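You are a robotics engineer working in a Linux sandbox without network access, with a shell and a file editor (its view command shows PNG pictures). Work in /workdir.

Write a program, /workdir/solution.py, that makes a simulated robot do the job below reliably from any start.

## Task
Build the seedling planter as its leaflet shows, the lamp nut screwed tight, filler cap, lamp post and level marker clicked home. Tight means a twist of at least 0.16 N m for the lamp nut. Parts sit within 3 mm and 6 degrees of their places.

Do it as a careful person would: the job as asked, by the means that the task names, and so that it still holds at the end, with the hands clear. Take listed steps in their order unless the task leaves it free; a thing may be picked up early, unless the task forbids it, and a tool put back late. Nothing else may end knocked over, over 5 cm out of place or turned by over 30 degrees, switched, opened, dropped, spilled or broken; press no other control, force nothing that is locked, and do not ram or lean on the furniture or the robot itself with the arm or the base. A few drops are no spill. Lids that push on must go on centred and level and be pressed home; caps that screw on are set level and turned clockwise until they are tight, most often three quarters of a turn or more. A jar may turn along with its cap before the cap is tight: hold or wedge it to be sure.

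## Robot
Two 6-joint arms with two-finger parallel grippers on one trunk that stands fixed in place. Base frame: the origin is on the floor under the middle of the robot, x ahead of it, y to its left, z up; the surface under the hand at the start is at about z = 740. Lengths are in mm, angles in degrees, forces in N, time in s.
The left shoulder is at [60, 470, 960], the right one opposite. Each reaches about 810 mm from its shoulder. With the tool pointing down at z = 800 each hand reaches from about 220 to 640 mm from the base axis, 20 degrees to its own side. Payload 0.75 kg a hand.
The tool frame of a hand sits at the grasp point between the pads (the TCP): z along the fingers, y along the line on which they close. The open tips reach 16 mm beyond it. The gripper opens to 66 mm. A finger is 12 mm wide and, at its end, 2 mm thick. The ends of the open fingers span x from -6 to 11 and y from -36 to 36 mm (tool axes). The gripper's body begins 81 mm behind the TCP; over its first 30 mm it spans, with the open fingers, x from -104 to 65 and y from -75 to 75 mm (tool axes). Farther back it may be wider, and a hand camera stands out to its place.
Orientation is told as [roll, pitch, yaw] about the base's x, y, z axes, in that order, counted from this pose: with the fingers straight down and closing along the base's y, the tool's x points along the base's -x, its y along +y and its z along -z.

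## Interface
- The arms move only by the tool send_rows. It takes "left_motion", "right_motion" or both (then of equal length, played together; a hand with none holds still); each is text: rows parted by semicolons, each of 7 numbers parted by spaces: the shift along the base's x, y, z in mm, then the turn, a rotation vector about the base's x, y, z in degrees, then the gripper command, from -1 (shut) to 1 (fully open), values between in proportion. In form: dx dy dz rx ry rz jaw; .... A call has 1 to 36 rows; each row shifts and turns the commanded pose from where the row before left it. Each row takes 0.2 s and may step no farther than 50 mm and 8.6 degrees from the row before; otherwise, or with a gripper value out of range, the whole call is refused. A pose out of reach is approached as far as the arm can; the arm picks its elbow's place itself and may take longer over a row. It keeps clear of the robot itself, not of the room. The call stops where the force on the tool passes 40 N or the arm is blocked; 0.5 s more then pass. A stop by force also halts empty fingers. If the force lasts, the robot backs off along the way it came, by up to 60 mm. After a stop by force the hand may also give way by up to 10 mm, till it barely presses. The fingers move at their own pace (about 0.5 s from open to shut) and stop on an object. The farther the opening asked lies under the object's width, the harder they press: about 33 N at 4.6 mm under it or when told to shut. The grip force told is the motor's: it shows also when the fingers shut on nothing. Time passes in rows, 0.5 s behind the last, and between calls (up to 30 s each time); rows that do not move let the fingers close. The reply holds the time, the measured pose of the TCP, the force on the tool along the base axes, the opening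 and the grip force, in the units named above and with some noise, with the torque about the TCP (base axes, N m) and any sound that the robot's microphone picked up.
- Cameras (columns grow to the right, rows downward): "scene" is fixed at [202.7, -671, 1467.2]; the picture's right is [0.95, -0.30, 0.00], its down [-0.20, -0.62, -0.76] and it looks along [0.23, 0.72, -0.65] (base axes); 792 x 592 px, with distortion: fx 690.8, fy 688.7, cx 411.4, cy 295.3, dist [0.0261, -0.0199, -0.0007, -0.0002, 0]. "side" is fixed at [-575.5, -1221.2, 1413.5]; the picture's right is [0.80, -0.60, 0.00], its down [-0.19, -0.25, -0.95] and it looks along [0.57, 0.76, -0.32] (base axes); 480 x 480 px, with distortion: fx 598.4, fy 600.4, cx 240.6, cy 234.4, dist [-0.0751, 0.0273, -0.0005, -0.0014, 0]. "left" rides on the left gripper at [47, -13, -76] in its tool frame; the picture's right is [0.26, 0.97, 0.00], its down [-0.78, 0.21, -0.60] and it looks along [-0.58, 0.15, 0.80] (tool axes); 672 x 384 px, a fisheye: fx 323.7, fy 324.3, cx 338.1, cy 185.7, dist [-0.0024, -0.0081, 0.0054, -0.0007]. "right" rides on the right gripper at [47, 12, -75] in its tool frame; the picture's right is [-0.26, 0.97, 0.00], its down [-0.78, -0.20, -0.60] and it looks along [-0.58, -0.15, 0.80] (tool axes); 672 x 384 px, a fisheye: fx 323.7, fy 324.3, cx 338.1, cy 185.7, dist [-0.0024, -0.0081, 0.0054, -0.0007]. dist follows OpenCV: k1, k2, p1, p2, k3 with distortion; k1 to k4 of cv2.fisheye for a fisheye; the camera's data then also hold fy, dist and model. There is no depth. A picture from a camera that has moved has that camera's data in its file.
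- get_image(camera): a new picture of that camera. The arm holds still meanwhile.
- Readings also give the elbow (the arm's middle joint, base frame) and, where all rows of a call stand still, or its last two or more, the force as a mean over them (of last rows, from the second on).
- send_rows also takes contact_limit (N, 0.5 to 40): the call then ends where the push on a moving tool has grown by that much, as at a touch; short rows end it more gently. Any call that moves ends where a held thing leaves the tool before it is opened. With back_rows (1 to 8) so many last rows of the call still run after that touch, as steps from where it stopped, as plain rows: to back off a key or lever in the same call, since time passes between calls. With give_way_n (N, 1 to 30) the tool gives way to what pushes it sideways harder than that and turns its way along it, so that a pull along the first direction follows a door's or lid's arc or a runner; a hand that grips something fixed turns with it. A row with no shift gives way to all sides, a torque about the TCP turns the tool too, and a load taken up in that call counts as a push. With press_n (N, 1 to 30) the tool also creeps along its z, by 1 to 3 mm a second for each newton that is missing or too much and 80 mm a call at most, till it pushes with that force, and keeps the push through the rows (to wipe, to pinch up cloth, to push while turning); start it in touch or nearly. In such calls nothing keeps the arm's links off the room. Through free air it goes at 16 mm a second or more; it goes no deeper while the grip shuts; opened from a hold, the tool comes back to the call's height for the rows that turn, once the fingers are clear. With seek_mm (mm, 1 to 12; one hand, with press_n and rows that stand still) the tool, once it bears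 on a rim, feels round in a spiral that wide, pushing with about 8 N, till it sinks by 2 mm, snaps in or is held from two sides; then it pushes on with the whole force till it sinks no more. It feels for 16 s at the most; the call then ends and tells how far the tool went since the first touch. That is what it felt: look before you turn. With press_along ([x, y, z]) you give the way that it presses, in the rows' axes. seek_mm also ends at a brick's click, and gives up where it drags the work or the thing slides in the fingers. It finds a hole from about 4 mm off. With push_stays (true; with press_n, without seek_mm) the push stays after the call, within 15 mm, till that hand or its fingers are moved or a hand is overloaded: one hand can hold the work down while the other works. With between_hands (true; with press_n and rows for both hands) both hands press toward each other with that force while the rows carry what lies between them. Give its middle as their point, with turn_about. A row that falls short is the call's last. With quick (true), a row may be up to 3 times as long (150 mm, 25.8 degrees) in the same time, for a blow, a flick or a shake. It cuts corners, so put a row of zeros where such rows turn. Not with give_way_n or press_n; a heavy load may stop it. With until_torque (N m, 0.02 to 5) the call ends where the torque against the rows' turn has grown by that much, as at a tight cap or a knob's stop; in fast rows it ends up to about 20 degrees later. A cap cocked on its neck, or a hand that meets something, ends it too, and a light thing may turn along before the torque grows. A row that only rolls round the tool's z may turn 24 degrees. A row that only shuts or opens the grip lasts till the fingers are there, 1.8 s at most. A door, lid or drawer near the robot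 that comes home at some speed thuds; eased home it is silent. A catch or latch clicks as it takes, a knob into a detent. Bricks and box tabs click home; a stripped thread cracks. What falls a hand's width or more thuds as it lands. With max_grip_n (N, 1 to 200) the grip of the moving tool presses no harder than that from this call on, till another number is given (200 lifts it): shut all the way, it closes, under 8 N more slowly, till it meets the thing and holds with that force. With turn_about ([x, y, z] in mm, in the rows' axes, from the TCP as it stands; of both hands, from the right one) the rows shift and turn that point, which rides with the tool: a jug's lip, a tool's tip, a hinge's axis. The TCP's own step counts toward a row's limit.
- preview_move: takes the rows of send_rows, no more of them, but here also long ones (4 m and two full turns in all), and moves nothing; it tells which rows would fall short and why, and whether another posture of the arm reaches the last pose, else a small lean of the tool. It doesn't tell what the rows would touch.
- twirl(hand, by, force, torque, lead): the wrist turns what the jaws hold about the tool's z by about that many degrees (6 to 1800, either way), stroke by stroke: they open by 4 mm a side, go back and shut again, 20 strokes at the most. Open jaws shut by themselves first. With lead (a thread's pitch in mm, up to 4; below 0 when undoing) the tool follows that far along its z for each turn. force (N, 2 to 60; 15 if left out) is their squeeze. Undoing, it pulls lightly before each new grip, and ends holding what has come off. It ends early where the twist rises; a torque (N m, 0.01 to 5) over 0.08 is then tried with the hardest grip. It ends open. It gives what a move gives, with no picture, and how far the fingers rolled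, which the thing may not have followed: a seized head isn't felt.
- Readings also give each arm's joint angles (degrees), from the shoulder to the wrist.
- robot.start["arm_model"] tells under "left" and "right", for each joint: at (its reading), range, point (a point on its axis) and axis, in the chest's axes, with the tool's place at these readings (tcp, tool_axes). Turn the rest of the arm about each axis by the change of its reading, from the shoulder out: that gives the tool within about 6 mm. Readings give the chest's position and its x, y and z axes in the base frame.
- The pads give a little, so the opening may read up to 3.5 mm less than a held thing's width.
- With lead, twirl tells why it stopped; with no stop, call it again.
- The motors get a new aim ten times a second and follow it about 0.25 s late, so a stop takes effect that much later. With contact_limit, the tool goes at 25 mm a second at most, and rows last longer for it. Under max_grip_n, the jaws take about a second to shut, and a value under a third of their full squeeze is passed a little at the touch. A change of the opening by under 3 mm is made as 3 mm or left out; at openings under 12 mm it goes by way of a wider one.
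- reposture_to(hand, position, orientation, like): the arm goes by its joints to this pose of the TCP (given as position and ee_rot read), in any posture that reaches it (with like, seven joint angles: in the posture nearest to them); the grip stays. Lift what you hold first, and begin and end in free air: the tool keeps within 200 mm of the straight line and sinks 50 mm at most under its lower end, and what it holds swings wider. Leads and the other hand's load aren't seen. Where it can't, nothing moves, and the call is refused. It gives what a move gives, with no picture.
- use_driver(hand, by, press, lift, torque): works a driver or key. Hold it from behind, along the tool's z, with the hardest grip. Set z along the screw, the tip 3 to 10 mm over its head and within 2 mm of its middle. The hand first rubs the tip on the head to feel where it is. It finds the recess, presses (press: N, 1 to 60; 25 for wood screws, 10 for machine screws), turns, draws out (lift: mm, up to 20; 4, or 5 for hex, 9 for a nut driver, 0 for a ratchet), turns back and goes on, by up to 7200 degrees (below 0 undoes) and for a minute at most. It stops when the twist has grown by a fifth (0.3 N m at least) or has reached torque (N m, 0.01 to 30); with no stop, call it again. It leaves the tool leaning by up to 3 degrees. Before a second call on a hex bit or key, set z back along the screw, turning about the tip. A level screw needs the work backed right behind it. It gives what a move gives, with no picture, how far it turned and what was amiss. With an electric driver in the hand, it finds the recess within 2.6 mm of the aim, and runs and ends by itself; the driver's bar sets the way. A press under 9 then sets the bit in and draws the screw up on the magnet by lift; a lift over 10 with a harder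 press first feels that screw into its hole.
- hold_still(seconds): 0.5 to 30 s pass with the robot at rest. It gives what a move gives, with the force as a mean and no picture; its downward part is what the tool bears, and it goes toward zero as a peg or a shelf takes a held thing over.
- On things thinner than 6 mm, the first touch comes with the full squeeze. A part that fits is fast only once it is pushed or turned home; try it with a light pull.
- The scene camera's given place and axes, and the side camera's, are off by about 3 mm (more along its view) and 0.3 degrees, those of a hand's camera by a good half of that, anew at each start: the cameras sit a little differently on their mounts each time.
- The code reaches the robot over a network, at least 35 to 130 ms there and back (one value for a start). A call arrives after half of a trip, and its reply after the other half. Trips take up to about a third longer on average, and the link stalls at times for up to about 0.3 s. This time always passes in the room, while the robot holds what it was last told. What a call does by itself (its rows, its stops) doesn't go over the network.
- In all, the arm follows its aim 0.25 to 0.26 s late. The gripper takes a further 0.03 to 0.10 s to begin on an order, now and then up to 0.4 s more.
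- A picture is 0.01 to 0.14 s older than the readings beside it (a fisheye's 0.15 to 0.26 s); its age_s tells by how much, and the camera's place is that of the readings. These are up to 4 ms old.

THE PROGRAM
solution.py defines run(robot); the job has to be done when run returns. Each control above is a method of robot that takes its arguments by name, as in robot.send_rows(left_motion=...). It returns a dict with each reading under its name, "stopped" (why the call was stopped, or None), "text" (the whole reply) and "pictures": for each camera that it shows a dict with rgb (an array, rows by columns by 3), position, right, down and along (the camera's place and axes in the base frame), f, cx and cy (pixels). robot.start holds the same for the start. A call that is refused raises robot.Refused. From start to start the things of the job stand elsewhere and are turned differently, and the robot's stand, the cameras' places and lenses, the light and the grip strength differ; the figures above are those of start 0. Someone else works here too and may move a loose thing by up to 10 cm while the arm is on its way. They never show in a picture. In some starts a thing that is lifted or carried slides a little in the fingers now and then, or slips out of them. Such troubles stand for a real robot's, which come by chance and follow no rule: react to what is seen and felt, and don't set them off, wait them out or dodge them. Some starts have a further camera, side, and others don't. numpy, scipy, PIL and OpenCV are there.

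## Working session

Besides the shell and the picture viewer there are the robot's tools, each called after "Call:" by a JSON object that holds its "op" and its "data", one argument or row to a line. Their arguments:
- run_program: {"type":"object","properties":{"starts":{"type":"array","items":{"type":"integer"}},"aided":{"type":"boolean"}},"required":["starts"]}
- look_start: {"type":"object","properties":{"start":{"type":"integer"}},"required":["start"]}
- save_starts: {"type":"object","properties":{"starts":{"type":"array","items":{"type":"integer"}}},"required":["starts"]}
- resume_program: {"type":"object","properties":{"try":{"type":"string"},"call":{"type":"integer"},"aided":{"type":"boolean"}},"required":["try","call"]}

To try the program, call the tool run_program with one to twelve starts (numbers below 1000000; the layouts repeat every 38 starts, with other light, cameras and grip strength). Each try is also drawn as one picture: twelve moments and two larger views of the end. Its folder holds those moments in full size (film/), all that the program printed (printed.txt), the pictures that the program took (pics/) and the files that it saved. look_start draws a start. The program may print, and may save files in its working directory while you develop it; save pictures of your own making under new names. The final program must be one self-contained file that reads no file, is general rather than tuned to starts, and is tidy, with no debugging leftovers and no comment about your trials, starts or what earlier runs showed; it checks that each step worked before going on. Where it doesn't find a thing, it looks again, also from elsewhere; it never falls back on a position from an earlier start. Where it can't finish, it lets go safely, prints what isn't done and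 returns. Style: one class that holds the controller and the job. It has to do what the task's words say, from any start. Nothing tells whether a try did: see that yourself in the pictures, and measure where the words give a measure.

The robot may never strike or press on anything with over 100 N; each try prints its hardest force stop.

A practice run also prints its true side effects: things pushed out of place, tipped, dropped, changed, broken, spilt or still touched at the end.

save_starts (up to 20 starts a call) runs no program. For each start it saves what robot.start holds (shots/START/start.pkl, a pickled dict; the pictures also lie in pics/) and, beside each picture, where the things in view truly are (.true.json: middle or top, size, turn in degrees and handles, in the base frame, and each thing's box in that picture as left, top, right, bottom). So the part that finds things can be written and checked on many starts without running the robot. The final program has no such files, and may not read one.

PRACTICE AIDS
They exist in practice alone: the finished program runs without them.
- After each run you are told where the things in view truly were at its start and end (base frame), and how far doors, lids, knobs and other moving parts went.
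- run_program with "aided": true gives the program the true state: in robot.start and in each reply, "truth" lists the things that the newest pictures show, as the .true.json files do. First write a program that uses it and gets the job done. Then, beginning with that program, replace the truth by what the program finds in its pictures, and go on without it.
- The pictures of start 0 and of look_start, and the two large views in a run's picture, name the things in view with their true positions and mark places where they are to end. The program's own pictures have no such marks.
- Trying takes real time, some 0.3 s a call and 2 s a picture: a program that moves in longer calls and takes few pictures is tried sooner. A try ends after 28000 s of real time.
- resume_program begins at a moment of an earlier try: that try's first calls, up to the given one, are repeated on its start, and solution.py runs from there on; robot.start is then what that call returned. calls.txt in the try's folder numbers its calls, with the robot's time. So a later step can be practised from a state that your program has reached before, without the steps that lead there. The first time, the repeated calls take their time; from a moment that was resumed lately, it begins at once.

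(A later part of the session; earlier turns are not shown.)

```bash
cd /workdir && cat src/4_class.py
```

```text
class Trouble(Exception):
    """A step did not work."""


class Builder:
    """The controller and the job."""

    def __init__(self, robot):
        self.robot = robot
        self.x, self.P = np.zeros(0), np.zeros((0, 0))
        self.hands = [self.new_hand(name) for name in MOUNTS]
        self.things = [self.new_thing(name, kind) for name, kind in KINDS.items() for _ in range(kind.count)]
        self.fixtures = list(SURROUNDINGS)
        self.floor, self.snaps, self.workplace, self.jostled = 960, 0, None, False
        self.read(robot.start)
        for hand in self.hands:
            self.reckon_aim(hand)
            hand.looked = hand.q

    def new_hand(self, name):
        """An arm's state. Its errors are: joint offsets, their sag under weight, the base's shift, and a local rest."""
        start = self.robot.start
        points = np.add(start['arm_model'][name]['point'], start['chest position'])
        errors = np.r_[np.array([0.5, 1, 1, 1.5, 3, 2.5]) * DEGREE, np.array([0, 0.06, 0.06, 0.3, 0.3, 0]) * DEGREE,
                       7, 5, 4, LOCAL_ERROR]
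        return Bag(name=name, shoulder=np.r_[points[0, :2], points[1, 2]], slot=self.new_states(errors),
                   mount=MOUNTS[name], tables=[], opening=66.0, held=None, holds=[], out=True, stopped=None, side=np.zeros(6),
                   lag=np.r_[-300 * COMPLIANCE, FRICTION, np.zeros(13)],
                   lag_doubt=np.diag(np.r_[120 * COMPLIANCE, 0.3 * FRICTION, LOCAL_LAG, np.zeros(7)] ** 2))

    def new_thing(self, name, kind):
        """A thing's state. It is at base in its parent's frame; on the table it has no parent, and one of its rests."""
        return Bag(name=name, kind=kind, model=kind.model, slot=self.new_states(np.zeros(6)), parent=None, base=None,
                   rest=STANDING, known=False, lost=False, seen=False, done=False, number=None)

    def all(self, name):
        return [thing for thing in self.things if thing.name == name]

    def the(self, name):
        return self.all(name)[0]

    # ------------------------------------------------------------ driving

    def read(self, reply):
        self.snaps += 'snap' in (reply.get('heard') or '')
        for hand in self.hands:
            R = Rotation.from_euler('xyz', reply[hand.name + '_ee_rot'], degrees=True).as_matrix() * [-1, 1, -1]
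            hand.q = backward(hand.shoulder, frame(reply[hand.name + '_position'], R))
            hand.gap = reply[hand.name + '_finger_gap']
            hand.twist = -R[:, 2] @ reply[hand.name + '_ft_torque']

    def lag_terms(self, hand, q, side):
        """What the joints trail their aims by, term by term: the arm's weight, friction, a local rest, and the load."""
        tool, points, axes = forward(hand.shoulder, q)
        load = COMPLIANCE * torques(points, axes, tool[:3, 3], UP)
        return np.c_[np.diag(weight_on_joints(hand.shoulder, q)), np.diag(side), np.eye(6), load, np.zeros((6, 6))]

    def aim_for(self, hand, q, side):
        return q + self.lag_terms(hand, q, side) @ hand.lag

    def reckon_aim(self, hand):
        """Takes the commanded pose from the readings, as is needed whenever the robot itself has set it."""
        hand.aim = forward(hand.shoulder, self.aim_for(hand, hand.q, np.zeros(6)))[0]
        hand.lag_doubt[19:] = hand.lag_doubt[:, 19:] = 0
        hand.lag_doubt[19:, 19:] = np.diag(np.repeat([7, 0.8 * DEGREE], 3) ** 2)

    def note_load(self, hand, weight):
        hand.lag[18] = weight
        hand.lag_doubt[18] = hand.lag_doubt[:, 18] = 0
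        hand.lag_doubt[18, 18] = (weight / 2) ** 2

    def learn_lag(self, hand, moved, way):
        """Refines the lag's terms, and the commanded pose, by where the moved joints have come to rest."""
        kept = np.ones(25)
        kept[12:18] = math.exp(-way / 0.3 - 0.02)
        hand.lag *= kept
        hand.lag_doubt *= np.outer(kept, kept)
        hand.lag_doubt[6:18, 6:18] += np.diag(np.r_[0.06 * FRICTION, LOCAL_LAG] ** 2) * (1 - kept[12] ** 2)
        tool, points, axes = forward(hand.shoulder, hand.q)
        by_pose = np.linalg.inv(np.c_[np.cross(axes, tool[:3, 3] - points), axes @ tool[:3, :3]].T)[moved]
        H = np.c_[self.lag_terms(hand, hand.q, hand.side)[moved, :19], -by_pose]
        noise = by_pose @ np.diag(np.repeat([0.2, 0.15 * DEGREE], 3) ** 2) @ by_pose.T + np.eye(len(H)) * (0.02 * DEGREE) ** 2
        surprise = (backward(hand.shoulder, hand.aim) - self.aim_for(hand, hand.q, hand.side))[moved]
        spread = H @ hand.lag_doubt @ H.T + noise
        # A joint that rests far from where it should has stuck or met something, and counts for little.
        spread += np.diag(np.maximum(surprise ** 2 - 6 * spread.diagonal(), 0))
        gain = hand.lag_doubt @ H.T @ np.linalg.inv(spread)
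        hand.lag += gain @ surprise
        hand.lag_doubt -= gain @ H @ hand.lag_doubt
        hand.aim = frame(hand.lag[19:22]) @ hand.aim @ frame(R=turn(hand.lag[22:]))
        hand.lag[19:] = 0

    def send(self, hand, aims, row_turn=8.5, **options):
        """Sends the commanded pose through these joint angles. Returns whether all rows ran."""
        rows = []
        for aim in aims:
            goal = forward(hand.shoulder, aim)[0]
            step = np.r_[goal[:3, 3] - hand.aim[:3, 3], hand.aim[:3, :3] @ difference(hand.aim, goal)[3:] / DEGREE]
            n = int(max(norm(step[:3]) / 49, norm(step[3:]) / row_turn)) + 1
            rows += [' '.join('%.4f' % v for v in (*step / n, hand.opening / 33 - 1))] * n
            hand.aim = goal
        for i in range(0, len(rows), 36):
            reply = self.robot.send_rows(**{hand.name + '_motion': ';'.join(rows[i:i + 36])}, **options)
            self.read(reply)
            hand.stopped = reply['stopped']
            whole = not reply['stopped'] and 'out of reach' not in reply['text']
            if not whole:
                self.reckon_aim(hand)
            if hand.held:
                self.check_hold(hand)
            if not whole:
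                return False
        return True

    def check_hold(self, hand):
        """Notes by the fingers' gap that the held thing has slipped out, or has slid down and hangs by its thinner top."""
        thing, top = hand.held, hand.held.model.parts[-1]
        pinched = apply(inverse(thing.base @ nudge(self.x[thing.slot])), PINCH)[2]
        if hand.gap < 2:
            hand.held = None
            self.note_load(hand, 0)
            self.lose(thing)
            raise Trouble('the %s slipped out' % thing.name)
        if hand.gap < top.hi[0] - top.lo[0] and pinched < top.lo[2]:
            slide = frame((pinched - (top.lo[2] + top.hi[2]) / 2) * UP)
            self.put(thing, hand, thing.base @ nudge(self.x[thing.slot]) @ slide, [3, 0.3, 3, 0.5, 1.5, 0.5])
            hand.holds = []

    def drive(self, hand, path, free=True):
        """Moves along a path of joint angles, a row each, with each joint's aim ahead of it by its lag."""
        start, at, aims = hand.q, hand.q, []
        for q in path:
            moves = abs(q - at) > 0.025 * DEGREE
            side = np.where(moves, np.sign(q - at), hand.side)
            if not aims and (side != hand.side).any():
                aims.append(self.aim_for(hand, at, side))
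            hand.side, at = side, np.where(moves, q, at)
            aims.append(self.aim_for(hand, at, side))
        whole = self.send(hand, aims + aims[-1:])
        if free and (hand.stopped or norm(difference(*(forward(hand.shoulder, q)[0] for q in (hand.q, at)))[:3]) > 35):
            raise Trouble('the %s hand was held up' % hand.name)
        if whole and free and (at != start).any():
            self.learn_lag(hand, at != start, norm(at - start))
        return whole

    def glide(self, hand, goal, step=12.0, free=True):
        """Moves the tool straight to a true pose, step mm a row, and slower at the end."""
        start = self.pose(hand)
        way = difference(start, goal)
        n = int(max(norm(way[:3]), 150 * norm(way[3:])) / step) + 1
        shares = np.r_[np.arange(1, n) / n, 1 - 0.3 / n, 1] if n > 1 else [1]
        return self.drive(hand, [self.joints(hand, start @ nudge(way * share)) for share in shares], free)

    def settle(self, hand, goal, point, tolerance):
        """Brings the tool to a true pose until its point is within tolerance, sideways, of where it should be."""
        for _ in range(4):
            here = self.pose(hand)
            miss = apply(goal, point) - apply(here, point)
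            if norm(miss * [1, 1, 0.3]) < tolerance and norm(difference(here, goal)[3:]) < (0.3 + tolerance) * DEGREE:
                break
            self.glide(hand, goal)

    def roll(self, hand, angle, **options):
        """Rolls the tool to that angle of its last joint; the other joints are aimed at the middle of their friction."""
        if hand.side[:5].any():
            hand.side = np.zeros(6)
            self.send(hand, [self.aim_for(hand, hand.q, hand.side)])
        aim = backward(hand.shoulder, hand.aim)
        aims = np.linspace(aim, np.r_[aim[:5], angle], int(abs(angle - aim[5]) / (20 * DEGREE)) + 2)
        self.send(hand, [*aims[1:], aims[-1]], 24, **options)

    def grip(self, hand, opening, squeeze=200):
        hand.opening = opening
        self.send(hand, [backward(hand.shoulder, hand.aim)] * 3, max_grip_n=squeeze)

    # ------------------------------------------------------------ where things are

    def new_states(self, spreads):
        n = len(self.x)
        self.x, self.P = np.r_[self.x, 0 * spreads], block_diag(self.P, np.diag(spreads ** 2))
        return slice(n, len(self.x))

    def locate(self, node):
        """The true pose of a hand or thing, and how the filter's states nudge it in the base frame."""
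        if node is None:
            return np.eye(4), np.zeros((6, len(self.x)))
        x = self.x[node.slot]
        if hasattr(node, 'shoulder'):
            sag = weight_on_joints(node.shoulder, node.q)
            T, points, axes = forward(self.shoulder(node), node.q + x[:6] + sag * x[6:12])
            T, twists = T @ nudge(x[15:]), np.c_[np.cross(points, axes), axes].T
            J = np.zeros((6, len(self.x)))
            J[:, node.slot] = np.c_[twists, twists * sag, np.eye(6, 3), adjoint(T)]
        else:
            T, J = self.locate(node.parent)
            T = T @ node.base @ nudge(x)
            J[:, node.slot] += adjoint(T)
        return T, J

    def pose(self, node):
        return self.locate(node)[0]

    def shoulder(self, hand):
        """Where an arm's shoulder truly is."""
        return hand.shoulder + self.x[hand.slot][12:15]

    def joints(self, hand, tool):
        """The readings at which the tool truly has this pose."""
        x = self.x[hand.slot]
        q = backward(self.shoulder(hand), tool @ inverse(nudge(x[15:]))) - x[:6]
        return q - weight_on_joints(hand.shoulder, q) * x[6:12]

    def put(self, thing, parent, base, spreads, rest=STANDING):
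        """Notes that a thing is at base in its parent's frame, to within spreads (mm, degrees)."""
        thing.parent, thing.base, thing.rest, thing.known = parent, base, rest, True
        thing.model = thing.kind.standing if parent is None and rest is STANDING else thing.kind.model
        self.x[thing.slot] = self.P[thing.slot] = self.P[:, thing.slot] = 0
        self.loosen(thing, spreads)

    def ground(self, thing, pose):
        """How high above the table a lost thing would rest at a place: there it may be in the trough or on the deck."""
        trough, deck = self.the('trough'), self.the('deck')
        if not thing.lost or thing.model.size > 100 or (abs(difference(self.pose(trough), pose)[:2]) > (145, 60)).any():
            return 0
        return 66.5 if deck.done else 6

    def put_on_table(self, thing, pose, rest, shift, yaw):
        """Notes that a thing rests below pose, to within a shift and a yaw. Above the table it may lean on something."""
        place = pose @ inverse(rest)
        level, turns = self.ground(thing, place), thing.kind.fold < 24 or lean_of(rest) > 1
        self.put(thing, None, upright(*place[:2, 3], TABLE + level, yaw_of(place)) @ rest,
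                 [shift, shift, *((4, 8, 8) if level else (0.3, 0.1, 0.1)), yaw * turns], rest)

    def lose(self, thing):
        """Notes that a thing has gone from where it was put, and may have fallen over."""
        thing.lost = True
        self.put_on_table(thing, self.pose(thing), thing.kind.parked, 20, 0)
        thing.known = False

    def loosen(self, thing, spreads):
        """Adds doubt to a thing's pose: in its upright axes, but for a held thing in the tool's, about the pinch."""
        about = inverse(thing.base) @ frame(PINCH) if hasattr(thing.parent, 'shoulder') else inverse(thing.rest)
        A = adjoint(about) * np.array(spreads) * [1, 1, 1, DEGREE, DEGREE, DEGREE]
        self.P[thing.slot, thing.slot] += A @ A.T

    def relative(self, hand, thing):
        """A thing's pose in a hand camera's frame, and how the filter's states nudge it."""
        (tool, by_hand), (T, by_thing) = self.locate(hand), self.locate(thing)
        return inverse(tool @ hand.mount) @ T, adjoint(inverse(T)) @ (by_thing - by_hand)

    def absorb(self, hand, thing, found):
        """Updates the filter with a fit."""
        centred = adjoint(frame(thing.model.middle))
        floor = centred @ np.diag(FIT_ERROR ** 2) @ centred.T
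        prior = self.x
        for _ in range(3):
            pose, J = self.relative(hand, thing)
            gain = self.P @ J.T @ np.linalg.inv(np.eye(6) + found.weights @ (J @ self.P @ J.T + floor))
            self.x = prior + gain @ (found.pull + found.weights @ (difference(pose, found.pose) + J @ (self.x - prior)))
        self.P = self.P - gain @ found.weights @ J @ self.P
        self.P = (self.P + self.P.T) / 2

    # ------------------------------------------------------------ looking

    def photograph(self, hand):
        data = self.robot.get_image(camera=hand.name)['pictures'][hand.name]
        pic = picture(data, hand.mount, hand.gap)
        usual = np.median(hand.tables, 0) if hand.tables else np.array([4.8, -0.32, 0.03])
        table = table_colour(pic, usual, 0.05 if hand.tables else 0.22)
        if table is not None:
            hand.tables.append(table)
            usual = np.r_[table[0], np.median(hand.tables, 0)[1:]]
        develop(pic, usual)
        return pic

    def match(self, pic, hand, thing):
        """Fits a thing's model to a picture, from where the filter expects it."""
        pose, J = self.relative(hand, thing)
        middle = apply(pose, thing.model.middle)
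        if norm(middle) > 520 + thing.model.size or middle[2] < -thing.model.size:
            return None
        others = []
        for other in self.things:
            if other.known and other is not thing:
                place = self.relative(hand, other)[0]
                there = apply(place, other.model.middle)
                if norm(unit(there) - unit(middle)) < other.model.size / norm(there) + thing.model.size / norm(middle):
                    others.append((other.model, place))
        return fit(pic, thing.model, pose, J @ self.P @ J.T, others)

    def refit(self, pic, hand, thing, spreads, swings=(0,)):
        """Fits a thing where it should be, or else wherever within spreads it is plainly seen to have slid or swung to."""
        base, best = thing.base, (self.match(pic, hand, thing), thing.base, self.P.copy())
        score, hits = (best[0].score, best[0].support * best[0].count) if best[0] else (0, 0)
        self.loosen(thing, spreads)
        for swing in swings:
            if score > thing.kind.sure + (-0.1 if swing else 0.15):
                break
            thing.base = swung(base, swing)
            found = self.match(pic, hand, thing)
            if found:
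                if (found.score > max(0.9 * thing.kind.sure, score + 0.15) and found.contrast > 0.3 * thing.kind.sure
                        and found.support * found.count > max(15, 1.15 * hits)):
                    best = found, thing.base, self.P
                score, hits = max(score, found.score), max(hits, found.support * found.count)
        found, thing.base, self.P = best
        if found and found.score > 0.15 + 0.3 * thing.kind.sure:
            self.absorb(hand, thing, found)
            thing.seen = True

    def follow_held(self, pic, hand, thing):
        """A held thing is where it was in an earlier picture that shows it at the same pixels; else it is fitted anew."""
        now = grain(pic)
        for before, base in hand.holds:
            if unmoved(before, now):
                self.put(thing, hand, base, [0.3, 0.2, 0.4, 0.3, 0.5, 0.3])
                thing.seen = True
                return
        self.loosen(thing, [1, 0.2, 1.5, 0.4, 1.5, 0.4])
        if thing.name == 'post':
            self.follow_swing(pic, hand, thing)
        self.refit(pic, hand, thing, [4, 0.5, 5, 1, 8, 1], (0, 20, -20, 40, -40))
        if thing.seen and thing.name != 'post':
            shown = silhouette(pic, thing.model, self.relative(hand, thing)[0]) & pic.free
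            hand.holds.append((now * shown[..., None], thing.base @ nudge(self.x[thing.slot])))

    def follow_swing(self, pic, hand, thing):
        """A degree counts at a long thing's foot, so of many small swings the one is taken that fits most of its edges."""
        base, hits = thing.base, {}
        for swing in np.arange(-9, 9.1, 1.5):
            thing.base = swung(base, swing)
            found = self.match(pic, hand, thing)
            hits[swing] = (found.hits if found and found.hits > 0.45 * len(found.edges.P) else 0) - abs(swing)
        thing.base = swung(base, max(hits, key=hits.get))

    def follow_lying(self, pic, hand, thing, wanted):
        """Fits a thing on the table; one that ought to show well and doesn't is no longer known."""
        self.loosen(thing, [0.3, 0.3, 0.02, 0.01, 0.01, 0.1])
        found = self.match(pic, hand, thing)
        if found is None:
            return
        plain_view = found.share > 0.8 and not wanted
        if found.score > (thing.kind.sure - 0.15 if plain_view else 0.25 + 0.35 * thing.kind.sure):
            self.absorb(hand, thing, found)
            thing.seen = True
        elif found.score < 0.5 * thing.kind.sure and found.share > 0.5 and norm(found.pose[:3, 3]) < 380:
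            thing.known = False

    def look(self, hand, *wanted):
        """Takes a picture, follows the wanted things and those on the table, and seeks the missing ones.

        Returns whether all wanted things were seen.
        """
        pic = self.photograph(hand)
        local = slice(hand.slot.stop - 6, hand.slot.stop)
        kept = math.exp(-norm(hand.q - hand.looked) / 0.5 - 0.02)
        hand.looked = hand.q
        self.x[local] *= kept
        self.P[local] *= kept
        self.P[:, local] *= kept
        self.P[local, local] += np.diag(LOCAL_ERROR ** 2) * (1 - kept ** 2)
        for thing in self.things:
            thing.seen = False
        for thing in wanted:
            if thing is hand.held:
                self.follow_held(pic, hand, thing)
            elif thing.parent:
                self.refit(pic, hand, thing, [3, 3, 5, 6, 6, 3 * (thing.kind.fold < 24)])
            elif thing.known:
                self.follow_lying(pic, hand, thing, True)
        for thing in self.things:
            if thing.known and not thing.parent and all(thing is not other for other in wanted):
                self.follow_lying(pic, hand, thing, False)
        for thing in self.things:
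            if not thing.known:
                self.discover(pic, hand, thing)
        return all(thing.seen for thing in wanted)

    def discover(self, pic, hand, thing):
        """Seeks a thing among the pixels that no known thing explains; one that was lost, in and on the trough too."""
        places = []
        for level in {0, self.ground(thing, self.pose(self.the('trough'))) if thing.lost else 0}:
            unknown = pic.free.copy()
            for other in self.things:
                if other.known and not (level and other.name in ('trough', 'deck')):
                    unknown &= ~silhouette(pic, other.model, self.relative(hand, other)[0])
            for rest in [STANDING, *thing.kind.rests * thing.lost]:
                fold = 1 if lean_of(rest) > 1 else thing.kind.fold
                model = thing.kind.standing if rest is STANDING else thing.kind.model
                yaws = [0] if fold == 24 else np.arange(0, 360 / fold, 22.5 if model.size < 60 else 6 if thing.lost else 12)
                rests = [upright(0, 0, TABLE + level, yaw) @ rest for yaw in yaws]
                places += [(guess, rest) for guess in guesses(pic, self.pose(hand) @ hand.mount, model, rests, unknown)
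                           if self.ground(thing, guess @ inverse(rest)) == level]
        self.try_places(pic, hand, thing, places)

    def try_places(self, pic, hand, thing, places, share=0.6):
        """Fits a thing from each of these (pose, rest) on the table, and takes the best fit that is sure and shows that share of it."""
        last, best = (thing.base, thing.rest, thing.model), None
        for pose, rest in places:
            self.put_on_table(thing, pose, rest, 8, 8)
            found = self.match(pic, hand, thing)
            if found and found.score > (best[0].score if best else thing.kind.sure) and found.share > share and found.count > 20:
                best = found, pose, rest
        thing.known, (thing.base, thing.rest, thing.model) = False, last
        if best:
            self.put_on_table(thing, *best[1:], 20, 15)
            self.absorb(hand, thing, best[0])
            thing.seen = True
```

```bash
cd /workdir && cat src/5_plan.py
```

```text
    # ------------------------------------------------------------ planning

    def obstacles(self, *but):
        """All that stands about, but for these things."""
        return self.fixtures + [obstacle(t.model, self.pose(t)) for t in self.things
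                                if t.base is not None and all(t is not b for b in but)]

    def clearance(self, balls, obstacles):
        """The least distance from these balls (base frame) to the obstacles, up to 30 mm."""
        P, radius, least = balls[:, :3], balls[:, 3], 30.0
        for model, to_model, middle in obstacles:
            near = norm(P - middle) - radius < model.size + least
            if near.any():
                least = min(least, (distance(model.solids, apply(to_model, P[near])) - radius[near]).min())
        return least

    def room(self, hand, tool, balls, obstacles):
        """How clear of the table and the obstacles the forearm and these balls (tool's frame) are."""
        points = forward(hand.shoulder, backward(hand.shoulder, tool))[1]
        balls = np.vstack([np.c_[apply(tool, balls[:, :3]), balls[:, 3]],
                           np.c_[np.linspace(points[2], points[3], 7), np.full(7, 45)]])
        return min(self.clearance(balls, obstacles), (balls[:, 2] - balls[:, 3]).min() - TABLE)

    def strain(self, hand, *tools):
        """A cost for how near to its limits the arm is at these poses of the tool."""
        worst = 0
        for tool in tools:
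            q = backward(self.shoulder(hand), tool) - self.x[hand.slot][:6]
            if (q < LIMITS[0]).any() or (q > LIMITS[1]).any():
                return np.inf
            q = q / DEGREE
            excess = np.array([(q[1] - 58) / 10, (-42 - q[2]) / 18, abs(q[3]) / 70, (32 - q[4]) / 15, (q[4] - 102) / 5,
                               (abs(q[5]) - 150) / 20]).clip(0)
            worst = max(worst, excess @ excess)
        return worst

    def grip_room(self, hand, tool, width, picking, obstacles):
        """How clear the hand is where it picks up or lets go a thing of that width, and on its way from there."""
        opening = min(width + (PICK_SPARE if picking else PLACE_SPARE), 66)
        balls = hand_balls(opening)
        balls[:, 3] -= 6 * (balls[:, 2] > 0)
        least = self.room(hand, tool, balls, obstacles)
        if least >= 1:
            wide = hand_balls(66 if picking else opening)
            least = min(least, self.room(hand, backed(tool, HOVER / 2), balls, obstacles),
                        *(self.room(hand, lifted(backed(tool, HOVER), rise), wide, obstacles) for rise in (0, 45, 90)))
        return least

    def plan(self, thing, start, goal, how, ignored=None):
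        """The best way to carry a thing from start to goal: its cost, the hand, the grasp and the thing's spin at the goal."""
        obstacles, turns, options = self.obstacles(thing, ignored), np.arange(0, 360, 360 // thing.kind.fold), []
        lifts = lifting(thing, start)
        for hand, (rank, (point, yaws, width)), tilt in itertools.product(self.hands, enumerate(thing.kind.grips), how.tilts):
            picks, places = {}, {}
            for yaw in yaws:
                tool, *later = (pose @ grasp(point, yaw, tilt, how.pinch) for pose in [start] + lifts)
                picks[yaw] = self.strain(hand, tool, backed(tool, HOVER), *later) + awkwardness(tool) / 3
            for yaw in np.unique(np.add.outer(yaws, turns) % 360):
                tool = goal @ grasp(point, yaw, tilt, how.pinch)
                places[yaw] = self.strain(hand, tool, lifted(tool, how.entry + STAGE)) + awkwardness(tool)
            for yaw, spin in itertools.product(yaws, turns):
                cost = picks[yaw] + places[(yaw + spin) % 360] + rank
                if cost < np.inf:
                    options.append((cost + abs(wrap(yaw_of(goal) + spin - yaw_of(start))) / 600,
                                    hand, point, width, tilt, yaw, spin))
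        best, rooms = Bag(cost=np.inf), {}
        for cost, hand, point, width, tilt, yaw, spin in sorted(options, key=lambda option: option[0]):
            if cost > best.cost:
                break
            for picking, pose, angle in ((True, start, yaw), (False, lifted(goal, thing.kind.drop), (yaw + spin) % 360)):
                key = picking, hand.name, point, width, tilt, angle
                if key not in rooms:
                    rooms[key] = self.grip_room(hand, pose @ grasp(point, angle, tilt, how.pinch), width, picking, obstacles)
                cost += np.inf if rooms[key] < 1 else (max(8 - rooms[key], 0) / 4) ** 2
            if cost < best.cost:
                best = Bag(cost=cost, hand=hand, grasp=grasp(point, yaw, tilt, how.pinch), spin=upright(0, 0, 0, spin),
                           width=width)
        return best

    def easiest_shift(self, thing, ignored=None):
        """The least that it costs to lift a thing and set it down again, and by which of the shifts."""
        for how in SHIFTS:
            cost = self.plan(thing, self.pose(thing), self.pose(thing), how, ignored).cost
            if cost < np.inf:
                break
        return cost, how

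    def free_seats(self, thing, rest, yaws, kept_clear=()):
        """Poses on the table, well apart from each other and from all else, for a thing to be set down at; the near first."""
        start, obstacles, given = self.pose(thing), self.obstacles(thing) + list(kept_clear), []
        for spot in sorted(PARKING_SPOTS, key=lambda spot: norm(spot - start[:2, 3]) + spot[0]):
            if all(norm(spot - other) > 45 for other in given):
                for seat in (upright(*spot, yaw=yaw) @ rest for yaw in yaws):
                    if self.clearance(points_of(thing.model, seat, 10), obstacles) >= 30:
                        given.append(spot)
                        yield seat

    def raised(self, hand, tool, height):
        """The tool's pose lifted to at least that height, and drawn in as far as the arm's reach asks."""
        tool = lifted(tool, max(height - tool[2, 3], 0))
        inward = unit((hand.shoulder - tool[:3, 3]) * [1, 1, 0])
        for _ in range(40 * (height > 0)):
            q = backward(self.shoulder(hand), tool) / DEGREE
            if q[2] > -58 and q[4] < 118:
                break
            tool = frame(6 * inward) @ tool
        return tool

    def travel(self, hand, goal):
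        """Takes the tool to a true pose, no higher than is needed to pass over what stands between."""
        for other in self.hands:
            if other is not hand and other.out:
                self.rest(other)
        hand.out = True
        start, obstacles, shoulder = self.pose(hand), self.obstacles(hand.held), self.shoulder(hand)
        balls = hand_balls(max(hand.opening, hand.gap))
        if hand.held:
            balls = np.vstack([balls, points_of(hand.held.model, inverse(start) @ self.pose(hand.held))])
        ends = [(tool[:3, 3], self.room(hand, tool, balls, obstacles)) for tool in (start, goal)]

        def lack(q):
            """By how much the hand has too little room; right above the ends it needs hardly more than it has there."""
            tool = forward(shoulder, q)[0]
            need = min(22, *(room - 1 + norm((tool[:3, 3] - end) * [0.5, 0.5, 0.1]) for end, room in ends))
            return max(need - self.room(hand, tool, balls, obstacles), 0)

        best, heights = Bag(cost=np.inf, lack=np.inf), [0, *np.arange(min(start[2, 3], goal[2, 3]) + 25, 1130, 25)]
        for pair in [*zip(heights, heights), *itertools.permutations(heights[::2], 2)]:
            over = [self.raised(hand, tool, height) for tool, height in zip((start, goal), pair)]
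            cost = (over[0][2, 3] + over[1][2, 3]) / 100
            if cost > best.cost or pair[0] != pair[1] and best.lack < 6:
                continue
            up, down = ([backward(shoulder, tool) for tool in straight(*leg)] for leg in ((start, over[0]), (over[1], goal)))
            across = np.linspace(up[-1], down[0], int(abs(down[0] - up[-1]) @ [35, 35, 25, 10, 12, 8]) + 2)
            path = np.vstack([up, across, down])
            beyond = abs(path - path.clip(*LIMITS))
            if (beyond < beyond[[0, -1]].max(0) + OVERRUN).all():
                lacks = [max(map(lack, leg)) for leg in (up, across, down)]
                if cost + sum(lacks) < best.cost:
                    best = Bag(cost=cost + sum(lacks), lack=max(lacks), path=path)
        if best.lack > 15:
            raise Trouble('no free way for the %s hand' % hand.name)
        errors = np.linspace(hand.q - best.path[0], self.joints(hand, goal) - best.path[-1], len(best.path))
        self.drive(hand, paced(hand.shoulder, best.path + errors))

    def rest(self, hand):
        """Takes a hand out of the other's way."""
        others_out = [other.out for other in self.hands]
        for other in self.hands:
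            other.out = False
        self.travel(hand, frame(hand.shoulder * [1, 0.9, 0] + [230, 0, 990]) @ pointing(0, 0))
        for other, out in zip(self.hands, others_out):
            other.out = out and other is not hand

    def view(self, hand, point, distance=300, avoid=()):
        """Takes a hand to where its camera sees a point well, from another side than the directions in avoid."""
        obstacles, balls, here, options = self.obstacles(hand.held), hand_balls(66), hand.q, []
        for yaw, tilt, far in itertools.product(range(-180, 180, 20), (-15, 0, 15, 30), (1, 1.2, 1.45)):
            tool = pointing(yaw, tilt)
            sight = tool[:3, :3] @ unit(np.array([-0.42 if hand.held is None else -0.25, 0, 1]))
            tool[:3, 3] = point - far * distance * sight - tool[:3, :3] @ hand.mount[:3, 3]
            cost = self.strain(hand, tool)
            if cost < np.inf:
                cost += 4 * (far - 1) + norm(backward(hand.shoulder, tool) - here) / 2 + (tilt / 40) ** 2
                options.append((cost + sum(4 * math.exp(-(norm(sight - s) / 0.35) ** 2) for s in avoid), tool, sight))
        for _, tool, sight in sorted(options, key=lambda option: option[0]):
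            if self.room(hand, tool, balls, obstacles) > 25 + 40 * bool(hand.held) and tool[2, 3] > self.floor:
                self.travel(hand, tool)
                return sight
        return None
```

```bash
cd /workdir && cat src/6_job.py
```

```text
    # ------------------------------------------------------------ handling

    def find(self, thing, first=None):
        """Looks for a thing where it last was, and then all over the table."""
        sights = []
        last = [] if thing.base is None else [(self.pose(thing)[:2, 3], far) for far in (250, 300, 330)]
        kin = [self.pose(t)[:2, 3] for t in self.all(thing.name) if t.base is not None] or [WORKPLACES[0][:2, 3]]
        for spot, far in last + [(spot, 280) for spot in SEARCH_SPOTS[norm(SEARCH_SPOTS - np.mean(kin, 0)).argsort()]]:
            hand = min(self.hands, key=lambda h: norm(h.shoulder[:2] - spot) - 80 * h.out)
            hand, first = first or hand, None
            hand.opening = 66
            sights.append(self.view(hand, np.r_[spot, TABLE + 20], far, [s for s in sights[-2:] if s is not None]))
            if sights[-1] is not None and self.look(hand, thing):
                return
        raise Trouble('the %s is not to be found' % thing.name)

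    def pick(self, thing, way):
        """Grips a thing by a planned way, aiming anew from just above it."""
        hand, planned, rest = way.hand, self.pose(thing), thing.rest
        hand.opening = 66
        self.travel(hand, backed(planned @ way.grasp, HOVER))
        for _ in range(3):
            if not self.look(hand, thing):
                self.lose(thing)
                raise Trouble('the %s is not where it was' % thing.name)
            shift = difference(planned, self.pose(thing))
            if norm(shift[:3]) > 20 or norm(shift[3:]) > 15 * DEGREE or thing.rest is not rest:
                raise Trouble('the %s has been moved' % thing.name)
            above = backed(self.pose(thing) @ way.grasp, HOVER)
            if norm(difference(self.pose(hand), above)[:2]) < 6:
                break
            self.glide(hand, above)
        tool = self.pose(thing) @ way.grasp
        hand.opening = min(way.width + PICK_SPARE, 66)
        self.glide(hand, backed(tool, 22))
        self.glide(hand, backed(tool, 3), 8)
        self.settle(hand, tool, PINCH, 0.9)
        base = inverse(self.pose(hand)) @ self.pose(thing)
        self.grip(hand, 0, thing.kind.squeeze)
        if abs(hand.gap - way.width + 1.5) > 4:
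            self.let_go(hand, way.width + PICK_SPARE)
            self.loosen(thing, [5, 5, 0, 0, 0, 0])
            raise Trouble('the %s was missed' % thing.name)
        base[1, 3] -= apply(base @ way.grasp, PINCH)[1]
        self.put(thing, hand, base, [1, 0.5, 1, 0.8, 1, 1.2])
        hand.held, hand.holds = thing, []

    def take(self, thing, way):
        """Grips a thing, lifts it clear, and sees how it sits in the fingers."""
        hand = way.hand
        self.pick(thing, way)
        self.note_load(hand, thing.model.size / 200)
        for tool in [pose @ inverse(thing.base) for pose in lifting(thing, self.pose(thing))]:
            self.glide(hand, tool, free=False)
        self.look(hand, thing)

    def let_go(self, hand, opening):
        """Opens the fingers and draws them back."""
        hand.held = None
        self.note_load(hand, 0)
        self.grip(hand, min(opening, 66))
        self.glide(hand, backed(self.pose(hand), 45), 14, free=False)

    def tool_for(self, hand, parent, seat, rise):
        """The tool's pose that holds its thing at a seat in the parent's frame, but higher by rise."""
        held = hand.held
        return self.pose(parent) @ lifted(seat, rise) @ inverse(held.base @ nudge(self.x[held.slot]))

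    def miss(self, thing, parent, seat):
        """Where a thing is from its seat."""
        return difference(self.pose(parent) @ seat, self.pose(thing))

    def set_down(self, hand, seat):
        """Sets the held thing down at a free seat on the table."""
        thing = hand.held
        self.travel(hand, self.tool_for(hand, None, seat, 20))
        self.look(hand, thing)
        self.glide(hand, self.tool_for(hand, None, seat, -1.5), 7, free=False)
        self.put_on_table(thing, self.pose(thing), thing.kind.parked, 2, 3)
        self.let_go(hand, hand.gap + PICK_SPARE)

    def park(self, thing, kept_clear, onward=None):
        """Moves a thing to a free seat, if need be one from which it is easily taken to its onward fitting."""
        start = self.pose(thing)
        least, how = self.easiest_shift(thing)
        yaws = yaw_of(start) + np.arange(0, 360 // thing.kind.fold, 45 if thing.model.size > 60 else 360)
        for seat in itertools.islice(self.free_seats(thing, thing.kind.parked, yaws, kept_clear), 60 * (least < np.inf)):
            if onward is None or self.plan(thing, seat, self.goal(onward), onward).cost < EASY:
                way = self.plan(thing, start, seat, how)
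                if way.cost < least + 3:
                    self.take(thing, way)
                    self.set_down(way.hand, seat @ way.spin)
                    return True
        return False

    def free_hand(self, hand):
        """Sets down what a hand holds."""
        thing = hand.held
        if thing.name == 'trough':
            self.put_on_table(thing, self.pose(thing), STANDING, 8, 5)
            return self.let_go(hand, 30)
        obstacles, as_held = self.obstacles(thing), frame(R=self.pose(thing)[:3, :3])
        for rest in (thing.kind.parked, lifted(as_held, -apply(as_held, thing.model.P)[:, 2].min())):
            options = []
            for seat in itertools.islice(self.free_seats(thing, rest, range(0, 360, 30)), 300):
                tool = self.tool_for(hand, None, seat, 0)
                options.append((self.strain(hand, tool, lifted(tool, 40)) + awkwardness(tool) + len(options) / 200, tool, seat))
            for cost, tool, seat in sorted(options, key=lambda option: option[0]):
                if cost < np.inf and self.grip_room(hand, tool, hand.gap, True, obstacles) > 2:
                    return self.set_down(hand, seat)
        raise Trouble('no place to set the %s down' % thing.name)

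    # ------------------------------------------------------------ the trough

    def survey(self):
        """Finds the cameras' mounts and the parts."""
        for hand in self.hands:
            hand.mount = fit_mount(self.photograph(hand), hand.mount, hand.gap)
            self.look(hand)
        for hand, spots in zip(self.hands[::-1], SURVEY[::-1]):
            for spot in spots:
                if self.view(hand, np.r_[spot, TABLE + 20]) is not None:
                    self.look(hand)

    def find_all(self):
        """Seeks the parts not yet seen, and the leaflet, which stands behind the trough and is to be kept clear of."""
        for thing in self.things:
            if not thing.known:
                self.find(thing)
        leaflet, behind = self.new_thing('leaflet', LEAFLET), self.pose(self.the('trough'))[:3, 3] + [160, 0, 0]
        hand, sights = self.hands[0], []
        while len(sights) < 3 and not leaflet.known:
            sights.append(self.view(hand, behind - [130, 0, 0], 300, [s for s in sights if s is not None]))
            self.try_places(self.photograph(hand), hand, leaflet,
                            [(frame(behind + [x, y, 0]) @ LEAFLET_SLOPE, LEAFLET_SLOPE)
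                             for x in (-15, 15) for y in range(-90, 91, 30)], 0.4)
        self.fixtures.append(obstacle(leaflet.model, self.pose(leaflet) if leaflet.known else frame(behind) @ LEAFLET_SLOPE))
        self.fixtures.append(obstacle(shape(HOLDER), self.pose(self.the('post'))))
        self.floor, self.workplace = 0, max(WORKPLACES, key=lambda pose: min(self.trough_room(pose), 20))

    def trough_room(self, pose):
        """How clear of the large parts the trough would be at a pose."""
        P = self.the('trough').model.P
        P = apply(pose, P[P[:, 2] > 55][::3] * [1, 1, 0.2])
        return self.clearance(np.c_[P, 0 * P[:, 0]], self.obstacles(*[t for t in self.things if t.name not in ('deck', 'head')]))

    def trough_route(self, start, point, target):
        """The roomiest way to tow a point of the trough to a target."""
        first, last = apply(start, point)[:2], target[:2]
        share, routes = np.linspace(0, 1, int(norm(last - first) / 12) + 3)[1:, None], []
        for bow in (0, -0.06, 0.06, -0.12, 0.12, -0.18, 0.18):
            aside = 4 * bow * share * (1 - share) * (last - first)[::-1] * [-1, 1]
            route = towed(start, point, first + share * (last - first) + aside)
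            routes.append((sum(min(self.trough_room(T) - 14, 0) for T in route) - abs(bow), route))
        return max(routes, key=lambda entry: entry[0])[1]

    def clear_way(self, route):
        """Sets aside the small parts that the trough would meet on a route, and the nut if the post would stand by it."""
        for thing in self.things:
            corridor = [obstacle(self.the('trough').model, T) for T in route]
            if thing.name == 'nut':
                corridor.append(obstacle(ELBOW_ROOM, route[-1] @ upright(*SOCKET, 0)))
            foot = np.r_[self.pose(thing)[:2, 3], TABLE + 3, thing.model.hi[0]]
            if thing.model.size < 60 and self.clearance(foot[None], corridor) < 18:
                if not thing.known:
                    self.find(thing)
                    raise Trouble('the %s has been moved' % thing.name)
                self.park(thing, corridor)

    def tow(self, grip, route):
        """Pinches the trough's wall and draws it along a route; the wrist follows its swing. Returns whether a hand could."""
        trough, best, (point, yaws, width) = self.the('trough'), Bag(cost=np.inf), grip
        obstacles = self.obstacles(trough)
        for hand, yaw, tilt in itertools.product(self.hands, yaws, TILTS[:7]):
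            held = grasp(point, yaw, tilt)
            tools = [backed(route[0] @ held, HOVER)] + [T @ held for T in route[::4] + route[-1:]]
            cost = self.strain(hand, *tools) + (tilt / 25) ** 2
            if cost < best.cost and min(self.room(hand, tool, hand_balls(25), obstacles) for tool in tools) > 8:
                best = Bag(cost=cost, hand=hand, grasp=held, width=width)
        if best.cost == np.inf:
            return False
        hand = best.hand
        self.pick(trough, best)
        tools = [self.tool_for(hand, None, T, 0) for T in route]
        self.drive(hand, paced(hand.shoulder, np.array([self.joints(hand, tool) for tool in tools]), 25), free=False)
        self.drive(hand, [2 * self.joints(hand, tools[-1]) - hand.q], free=False)
        self.put_on_table(trough, self.pose(trough), STANDING, 8, 5)
        self.let_go(hand, 30)
        self.find(trough, hand)
        return True

    def fetch_trough(self, tolerance=12):
        """Tows the trough, end by end, to where both arms reach all of it; from too far off, by its side at first."""
        trough = self.the('trough')
        *ends, side = trough.kind.grips
        for _ in range(7):
            if not trough.known:
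                self.find(trough)
            start = self.pose(trough)
            tows = []
            for grip in ends:
                here, target = tows[-1][1][-1] if tows else start, apply(self.workplace, grip[0])
                if norm(apply(here, grip[0]) - target) > tolerance:
                    tows.append((grip, self.trough_route(here, grip[0], target)))
            if not tows:
                return
            self.clear_way([start] + [T for _, route in tows for T in route])
            if not self.tow(*tows[0]):
                nearer = apply(start, side[0]) + 80 * unit(self.workplace[:3, 3] - start[:3, 3])
                route = self.trough_route(start, side[0], nearer)
                self.clear_way(route)
                if not self.tow(side, route):
                    raise Trouble('no way to tow the trough')

    # ------------------------------------------------------------ fitting parts

    def goal(self, how):
        return self.pose(self.the(how.parent)) @ how.seat

    def guides(self, parent):
        """A parent, and the large parts that are fitted to it and so show where it is."""
        return [parent] + [t for t in self.things if t.parent is parent and t.done and t.model.size > 100]

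    def aim_held(self, hand, parent):
        """Looks at the held thing, which may have slid in the fingers, and at what it is to go into."""
        self.look(hand, hand.held, *self.guides(parent))
        if not any(guide.seen for guide in self.guides(parent)):
            raise Trouble('the %s is not seen' % parent.name)

    def bear(self, hand, stages):
        """Moves the held thing through stages of (true pose, force at its foot, rows); the joints' give makes the force."""
        held, path, q = hand.held, [], hand.q
        in_tool = held.base @ nudge(self.x[held.slot])
        for pose, force, rows in stages:
            goal = self.joints(hand, pose @ inverse(in_tool))
            tool, points, axes = forward(hand.shoulder, goal)
            goal = goal + COMPLIANCE * torques(points, axes, (tool @ in_tool)[:3, 3], force)
            path += list(np.linspace(q, goal, rows + 1)[1:])
            q = goal
        return self.drive(hand, path, free=False)

    def lead_in(self, hand, parent, seat, how, attempt):
        """Starts the held thing in its seat. If it is to lean, one side dips in first and feels its way to the wall.

        Each attempt takes another side; a thing that goes in level is then aimed a little toward that side.
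        """
        thing, foot = hand.held, hand.held.model.lo[2] * UP
        balls, obstacles = hand_balls(hand.gap), self.obstacles(thing)
        slack = -np.sign(how.reach) * how.slack if how.lean else 1.3 * (attempt > 0)

        def leaning(side, shift, rise, share=1.0):
            tipped = frame(shift * side + rise * UP + foot, turn(share * how.lean * np.cross(UP, side))) @ frame(-foot)
            return seat @ frame(how.entry * UP) @ tipped

        def cost(side):
            tool = self.tool_for(hand, parent, leaning(side, slack, 0), 0)
            return self.strain(hand, tool) + max(6 - self.room(hand, tool, balls, obstacles), 0)

        sides = sorted(((cost(side), side) for side in np.c_[unit(QUADRANTS), np.zeros(4)]), key=lambda entry: entry[0])
        if sides[0][0] > 14:
            raise Trouble('the %s sits badly in the fingers' % thing.name)
        sides = [side for rating, side in sides if rating < sides[0][0] + 4]
        side = sides[attempt % len(sides)]
        above = self.tool_for(hand, parent, leaning(side, slack, abs(how.reach) * how.lean + 4), 0)
        self.glide(hand, above, 8)
        self.settle(hand, above, apply(inverse(self.pose(hand)) @ self.pose(thing), foot), 0.9)
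        place = self.pose(parent)
        toward = np.sign(how.reach) * (place @ seat)[:3, :3] @ side
        stages = [(leaning(side, slack, 0), -2 * UP, 3), (leaning(side, 0, 0), 3 * toward - 2 * UP, 4),
                  (leaning(side, 0, -2, 0.6), 2 * toward - 2 * UP, 2), (leaning(side, 0, -4, 0), -2 * UP, 3)]
        if not how.lean:
            stages = [(leaning(side, slack, -5), -1.5 * UP, 4)]
        self.bear(hand, [(place @ pose, force, rows) for pose, force, rows in stages])

    def push(self, hand, force):
        """Presses the held thing straight down, harder and harder up to about that force, until it snaps in."""
        pose = self.pose(hand.held)
        for share in np.linspace(0.2, 1, 6):
            if self.snaps or not self.bear(hand, [(pose, -share * force * UP, 1)]):
                break
        self.bear(hand, [(self.pose(hand.held), 0 * UP, 1)])

    def insert(self, hand, parent, seat, how):
        """Lowers the held thing into its seat and clicks it home; where it lands on the rim, it is lifted and aimed anew."""
        thing = hand.held
        self.snaps = 0
        for attempt in range(5):
            self.travel(hand, self.tool_for(hand, parent, seat, how.entry + STAGE))
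            self.aim_held(hand, parent)
            self.lead_in(hand, parent, seat, how, attempt)
            self.look(hand, thing, *self.guides(parent))
            miss = self.miss(thing, parent, seat)
            if not self.snaps and (miss[2] > how.entry - 2 or norm(miss[3:5]) > 6 * DEGREE):
                continue
            if not self.snaps:
                goal, down = self.pose(parent) @ lifted(seat, thing.kind.drop), -1.5 * UP * (not thing.kind.drop)
                shakes = [*np.c_[QUADRANTS[[0, 1, 3, 2]], -np.ones(4)] * how.shake, 0] if how.shake else []
                self.bear(hand, [(goal, down, 4)] + [(goal, down + shake, 2) for shake in shakes])
            if how.force:
                self.push(hand, how.force)
            if self.snaps if how.force else self.miss(thing, parent, seat)[2] < thing.kind.drop + max(how.entry / 2.5, 7):
                return
        raise Trouble('the %s does not go in' % thing.name)

    def check_seat(self, hand, thing, how):
        """Sees that a thing sits in its seat; if in doubt, from another side too."""
        parent, sights = thing.parent, [self.pose(hand)[:3, 2]]
        for again in (True, False):
            self.look(hand, thing, *self.guides(parent))
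            miss = self.miss(thing, parent, how.seat)
            if self.snaps if how.force else thing.seen and norm(miss[:3]) < 3 and norm(miss[3:5]) < how.play:
                return
            if again:
                hand.opening = 66
                self.view(hand, apply(self.pose(thing), thing.model.middle), 170, sights)
        if not thing.seen:
            self.lose(thing)
        raise Trouble('the %s does not sit in its place' % thing.name)

    def make_handy(self, thing, how):
        """Brings a thing nearer, or else sets aside the neighbour that keeps the hand from it. Returns whether either went."""
        if self.park(thing, [], how):
            return True
        start = self.pose(thing)
        around = [obstacle(ELBOW_ROOM, upright(*start[:2, 3]))]
        loose = [t for t in self.things if t is not thing and not t.parent and t.name != 'trough']
        for other in sorted(loose, key=lambda t: norm(self.pose(t)[:3, 3] - start[:3, 3]))[:3]:
            if self.easiest_shift(thing, other)[0] < np.inf:
                if not other.known:
                    self.find(other)
                    return True
                if self.park(other, around, FITTINGS['post'][0] if other.name == 'post' else None):
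                    return True
        return False

    def choose(self, name, how):
        """The loose part of that name that is best taken to its seat next, and the way to do it."""
        for moves in range(4):
            loose, options = [t for t in self.all(name) if not t.done], []
            for thing in [self.the('trough')] + loose:
                if not thing.known:
                    self.find(thing)
            loose.sort(key=lambda t: min(norm(h.shoulder - self.pose(t)[:3, 3]) for h in self.hands))
            for thing in [t for t in loose if t.parent] or loose:
                options.append((thing, self.plan(thing, self.pose(thing), self.goal(how), how)))
                if options[-1][1].cost < EASY:
                    return options[-1]
            thing, way = min(options, key=lambda option: option[1].cost)
            if moves == 3 or way.cost < EASY + 3 * moves or not self.make_handy(thing, how):
                break
        if way.cost == np.inf:
            raise Trouble('no way to carry the %s' % name)
        return thing, way

    def confirm(self, name, number):
        """Sees that a part which may have been jostled is still in its seat; an empty seat is filled anew."""
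        thing = next((t for t in self.all(name) if t.done and t.number == number), None)
        if thing is None:
            self.fit_in(name, number)
        elif self.jostled:
            hand, thing.done = max(self.hands, key=lambda hand: hand.out), False
            hand.opening = 66
            self.view(hand, apply(self.pose(thing), thing.model.middle), 190)
            self.check_seat(hand, thing, FITTINGS[name][number])
            thing.done, self.jostled = True, False

    def fit_in(self, name, number):
        """Takes a part from where it is to the seat of that number."""
        how = FITTINGS[name][number]
        if name in BENEATH:
            self.confirm(BENEATH[name], number)
        if not self.the('deck').parent:
            self.fetch_trough(35)
        thing, way = self.choose(name, how)
        hand, parent = way.hand, self.the(how.parent)
        self.take(thing, way)
        self.jostled = True
        try:
            self.insert(hand, parent, how.seat @ way.spin, how)
        except Trouble:
            # A part that slips out right above its seat may well have dropped into it.
            if hand.held or norm(self.miss(thing, parent, how.seat)[:2]) > 12:
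                raise
        self.put(thing, parent, how.seat, [0.8, 0.8, 0.8, 1.2, 1.2, 1.2 * (thing.kind.fold < 24)])
        self.let_go(hand, way.width + PLACE_SPARE)
        self.check_seat(hand, thing, how)
        thing.done, thing.number, self.jostled = True, number, False

    def wind(self, hand):
        """Turns the gripped nut clockwise through one stroke, and in small steps once it resists. Returns whether it is tight."""
        twists = [0, 0]
        while hand.q[5] < STROKE - 12 * DEGREE and len(twists) < 40:
            if max(twists[-2:]) < 0.12:
                self.roll(hand, STROKE - 8 * DEGREE, until_torque=0.08)
            self.roll(hand, hand.q[5] + 8 * DEGREE)
            twists.append(hand.twist)
            if np.mean(twists[-2:]) > TIGHT:
                return True
        return False

    def tighten(self):
        """Screws the lamp nut down, stroke by stroke, until it is tight on the lamp head."""
        nut, head = self.the('nut'), self.the('head')

        def centred(hand):
            tool = frame(apply(self.pose(nut), 20.5 * UP), self.pose(nut.parent)[:3, :3]) @ pointing(0, 0)
            return tool @ frame(R=turn((0, 0, hand.q[5] - self.joints(hand, tool)[5])))

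        hand = min(self.hands, key=lambda hand: self.strain(hand, centred(hand)))
        hand.opening = 46
        self.travel(hand, backed(centred(hand), 25))
        for _ in range(14):
            self.roll(hand, -STROKE)
            self.put(nut, nut.parent, frame(self.miss(nut, nut.parent, STANDING)[2] * UP), [0.4, 0.4, 1.5, 0.5, 0.5, 0])
            if not self.look(hand, nut, head) and not nut.seen:
                raise Trouble('the nut is not seen on the post')
            self.settle(hand, centred(hand), PINCH, 0.8)
            self.grip(hand, 0)
            tight = hand.gap > 24 and self.wind(hand) and hand.gap > 24
            self.grip(hand, 46)
            if tight:
                self.let_go(hand, 46)
                self.loosen(head, [0.3, 0.3, 0.3, 2, 2, 2])
                self.loosen(nut, [0, 0, 1.5, 0, 0, 0])
                self.look(hand, nut, head)
                if self.miss(nut, head, frame(head.model.hi[2] * UP))[2] > 3:
                    raise Trouble('the nut binds above the lamp head')
                return
        raise Trouble('the nut does not get tight')

    # ------------------------------------------------------------ the job

    def insist(self, step, *arguments):
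        """Does a step; after a trouble the hands are freed, and it is tried again."""
        for tries_left in range(5, -1, -1):
            try:
                for hand in self.hands:
                    if hand.held:
                        self.free_hand(hand)
                return step(*arguments)
            except Trouble as trouble:
                print('Trouble: %s.' % trouble)
                if not tries_left:
                    raise

    def withdraw(self):
        """Lets go of all, and takes the hands clear."""
        for hand in sorted(self.hands, key=lambda hand: not hand.out):
            try:
                self.insist(self.rest, hand)
            except Trouble:
                print('The %s hand could not be taken clear.' % hand.name)

    def build(self):
        steps = [('look over the table', self.survey), ('find the parts', self.find_all), ('fetch the trough', self.fetch_trough),
                 *[('fit the ' + name, self.fit_in, name, number) for name in FITTINGS for number in range(KINDS[name].count)],
                 ('tighten the nut', self.tighten)]
        try:
            while steps:
                self.insist(*steps[0][1:])
                del steps[0]
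            print('The planter is built.')
        except Trouble:
            print('Not done: %s.' % ', '.join(step[0] for step in steps))
        self.withdraw()


def run(robot):
    Builder(robot).build()
```

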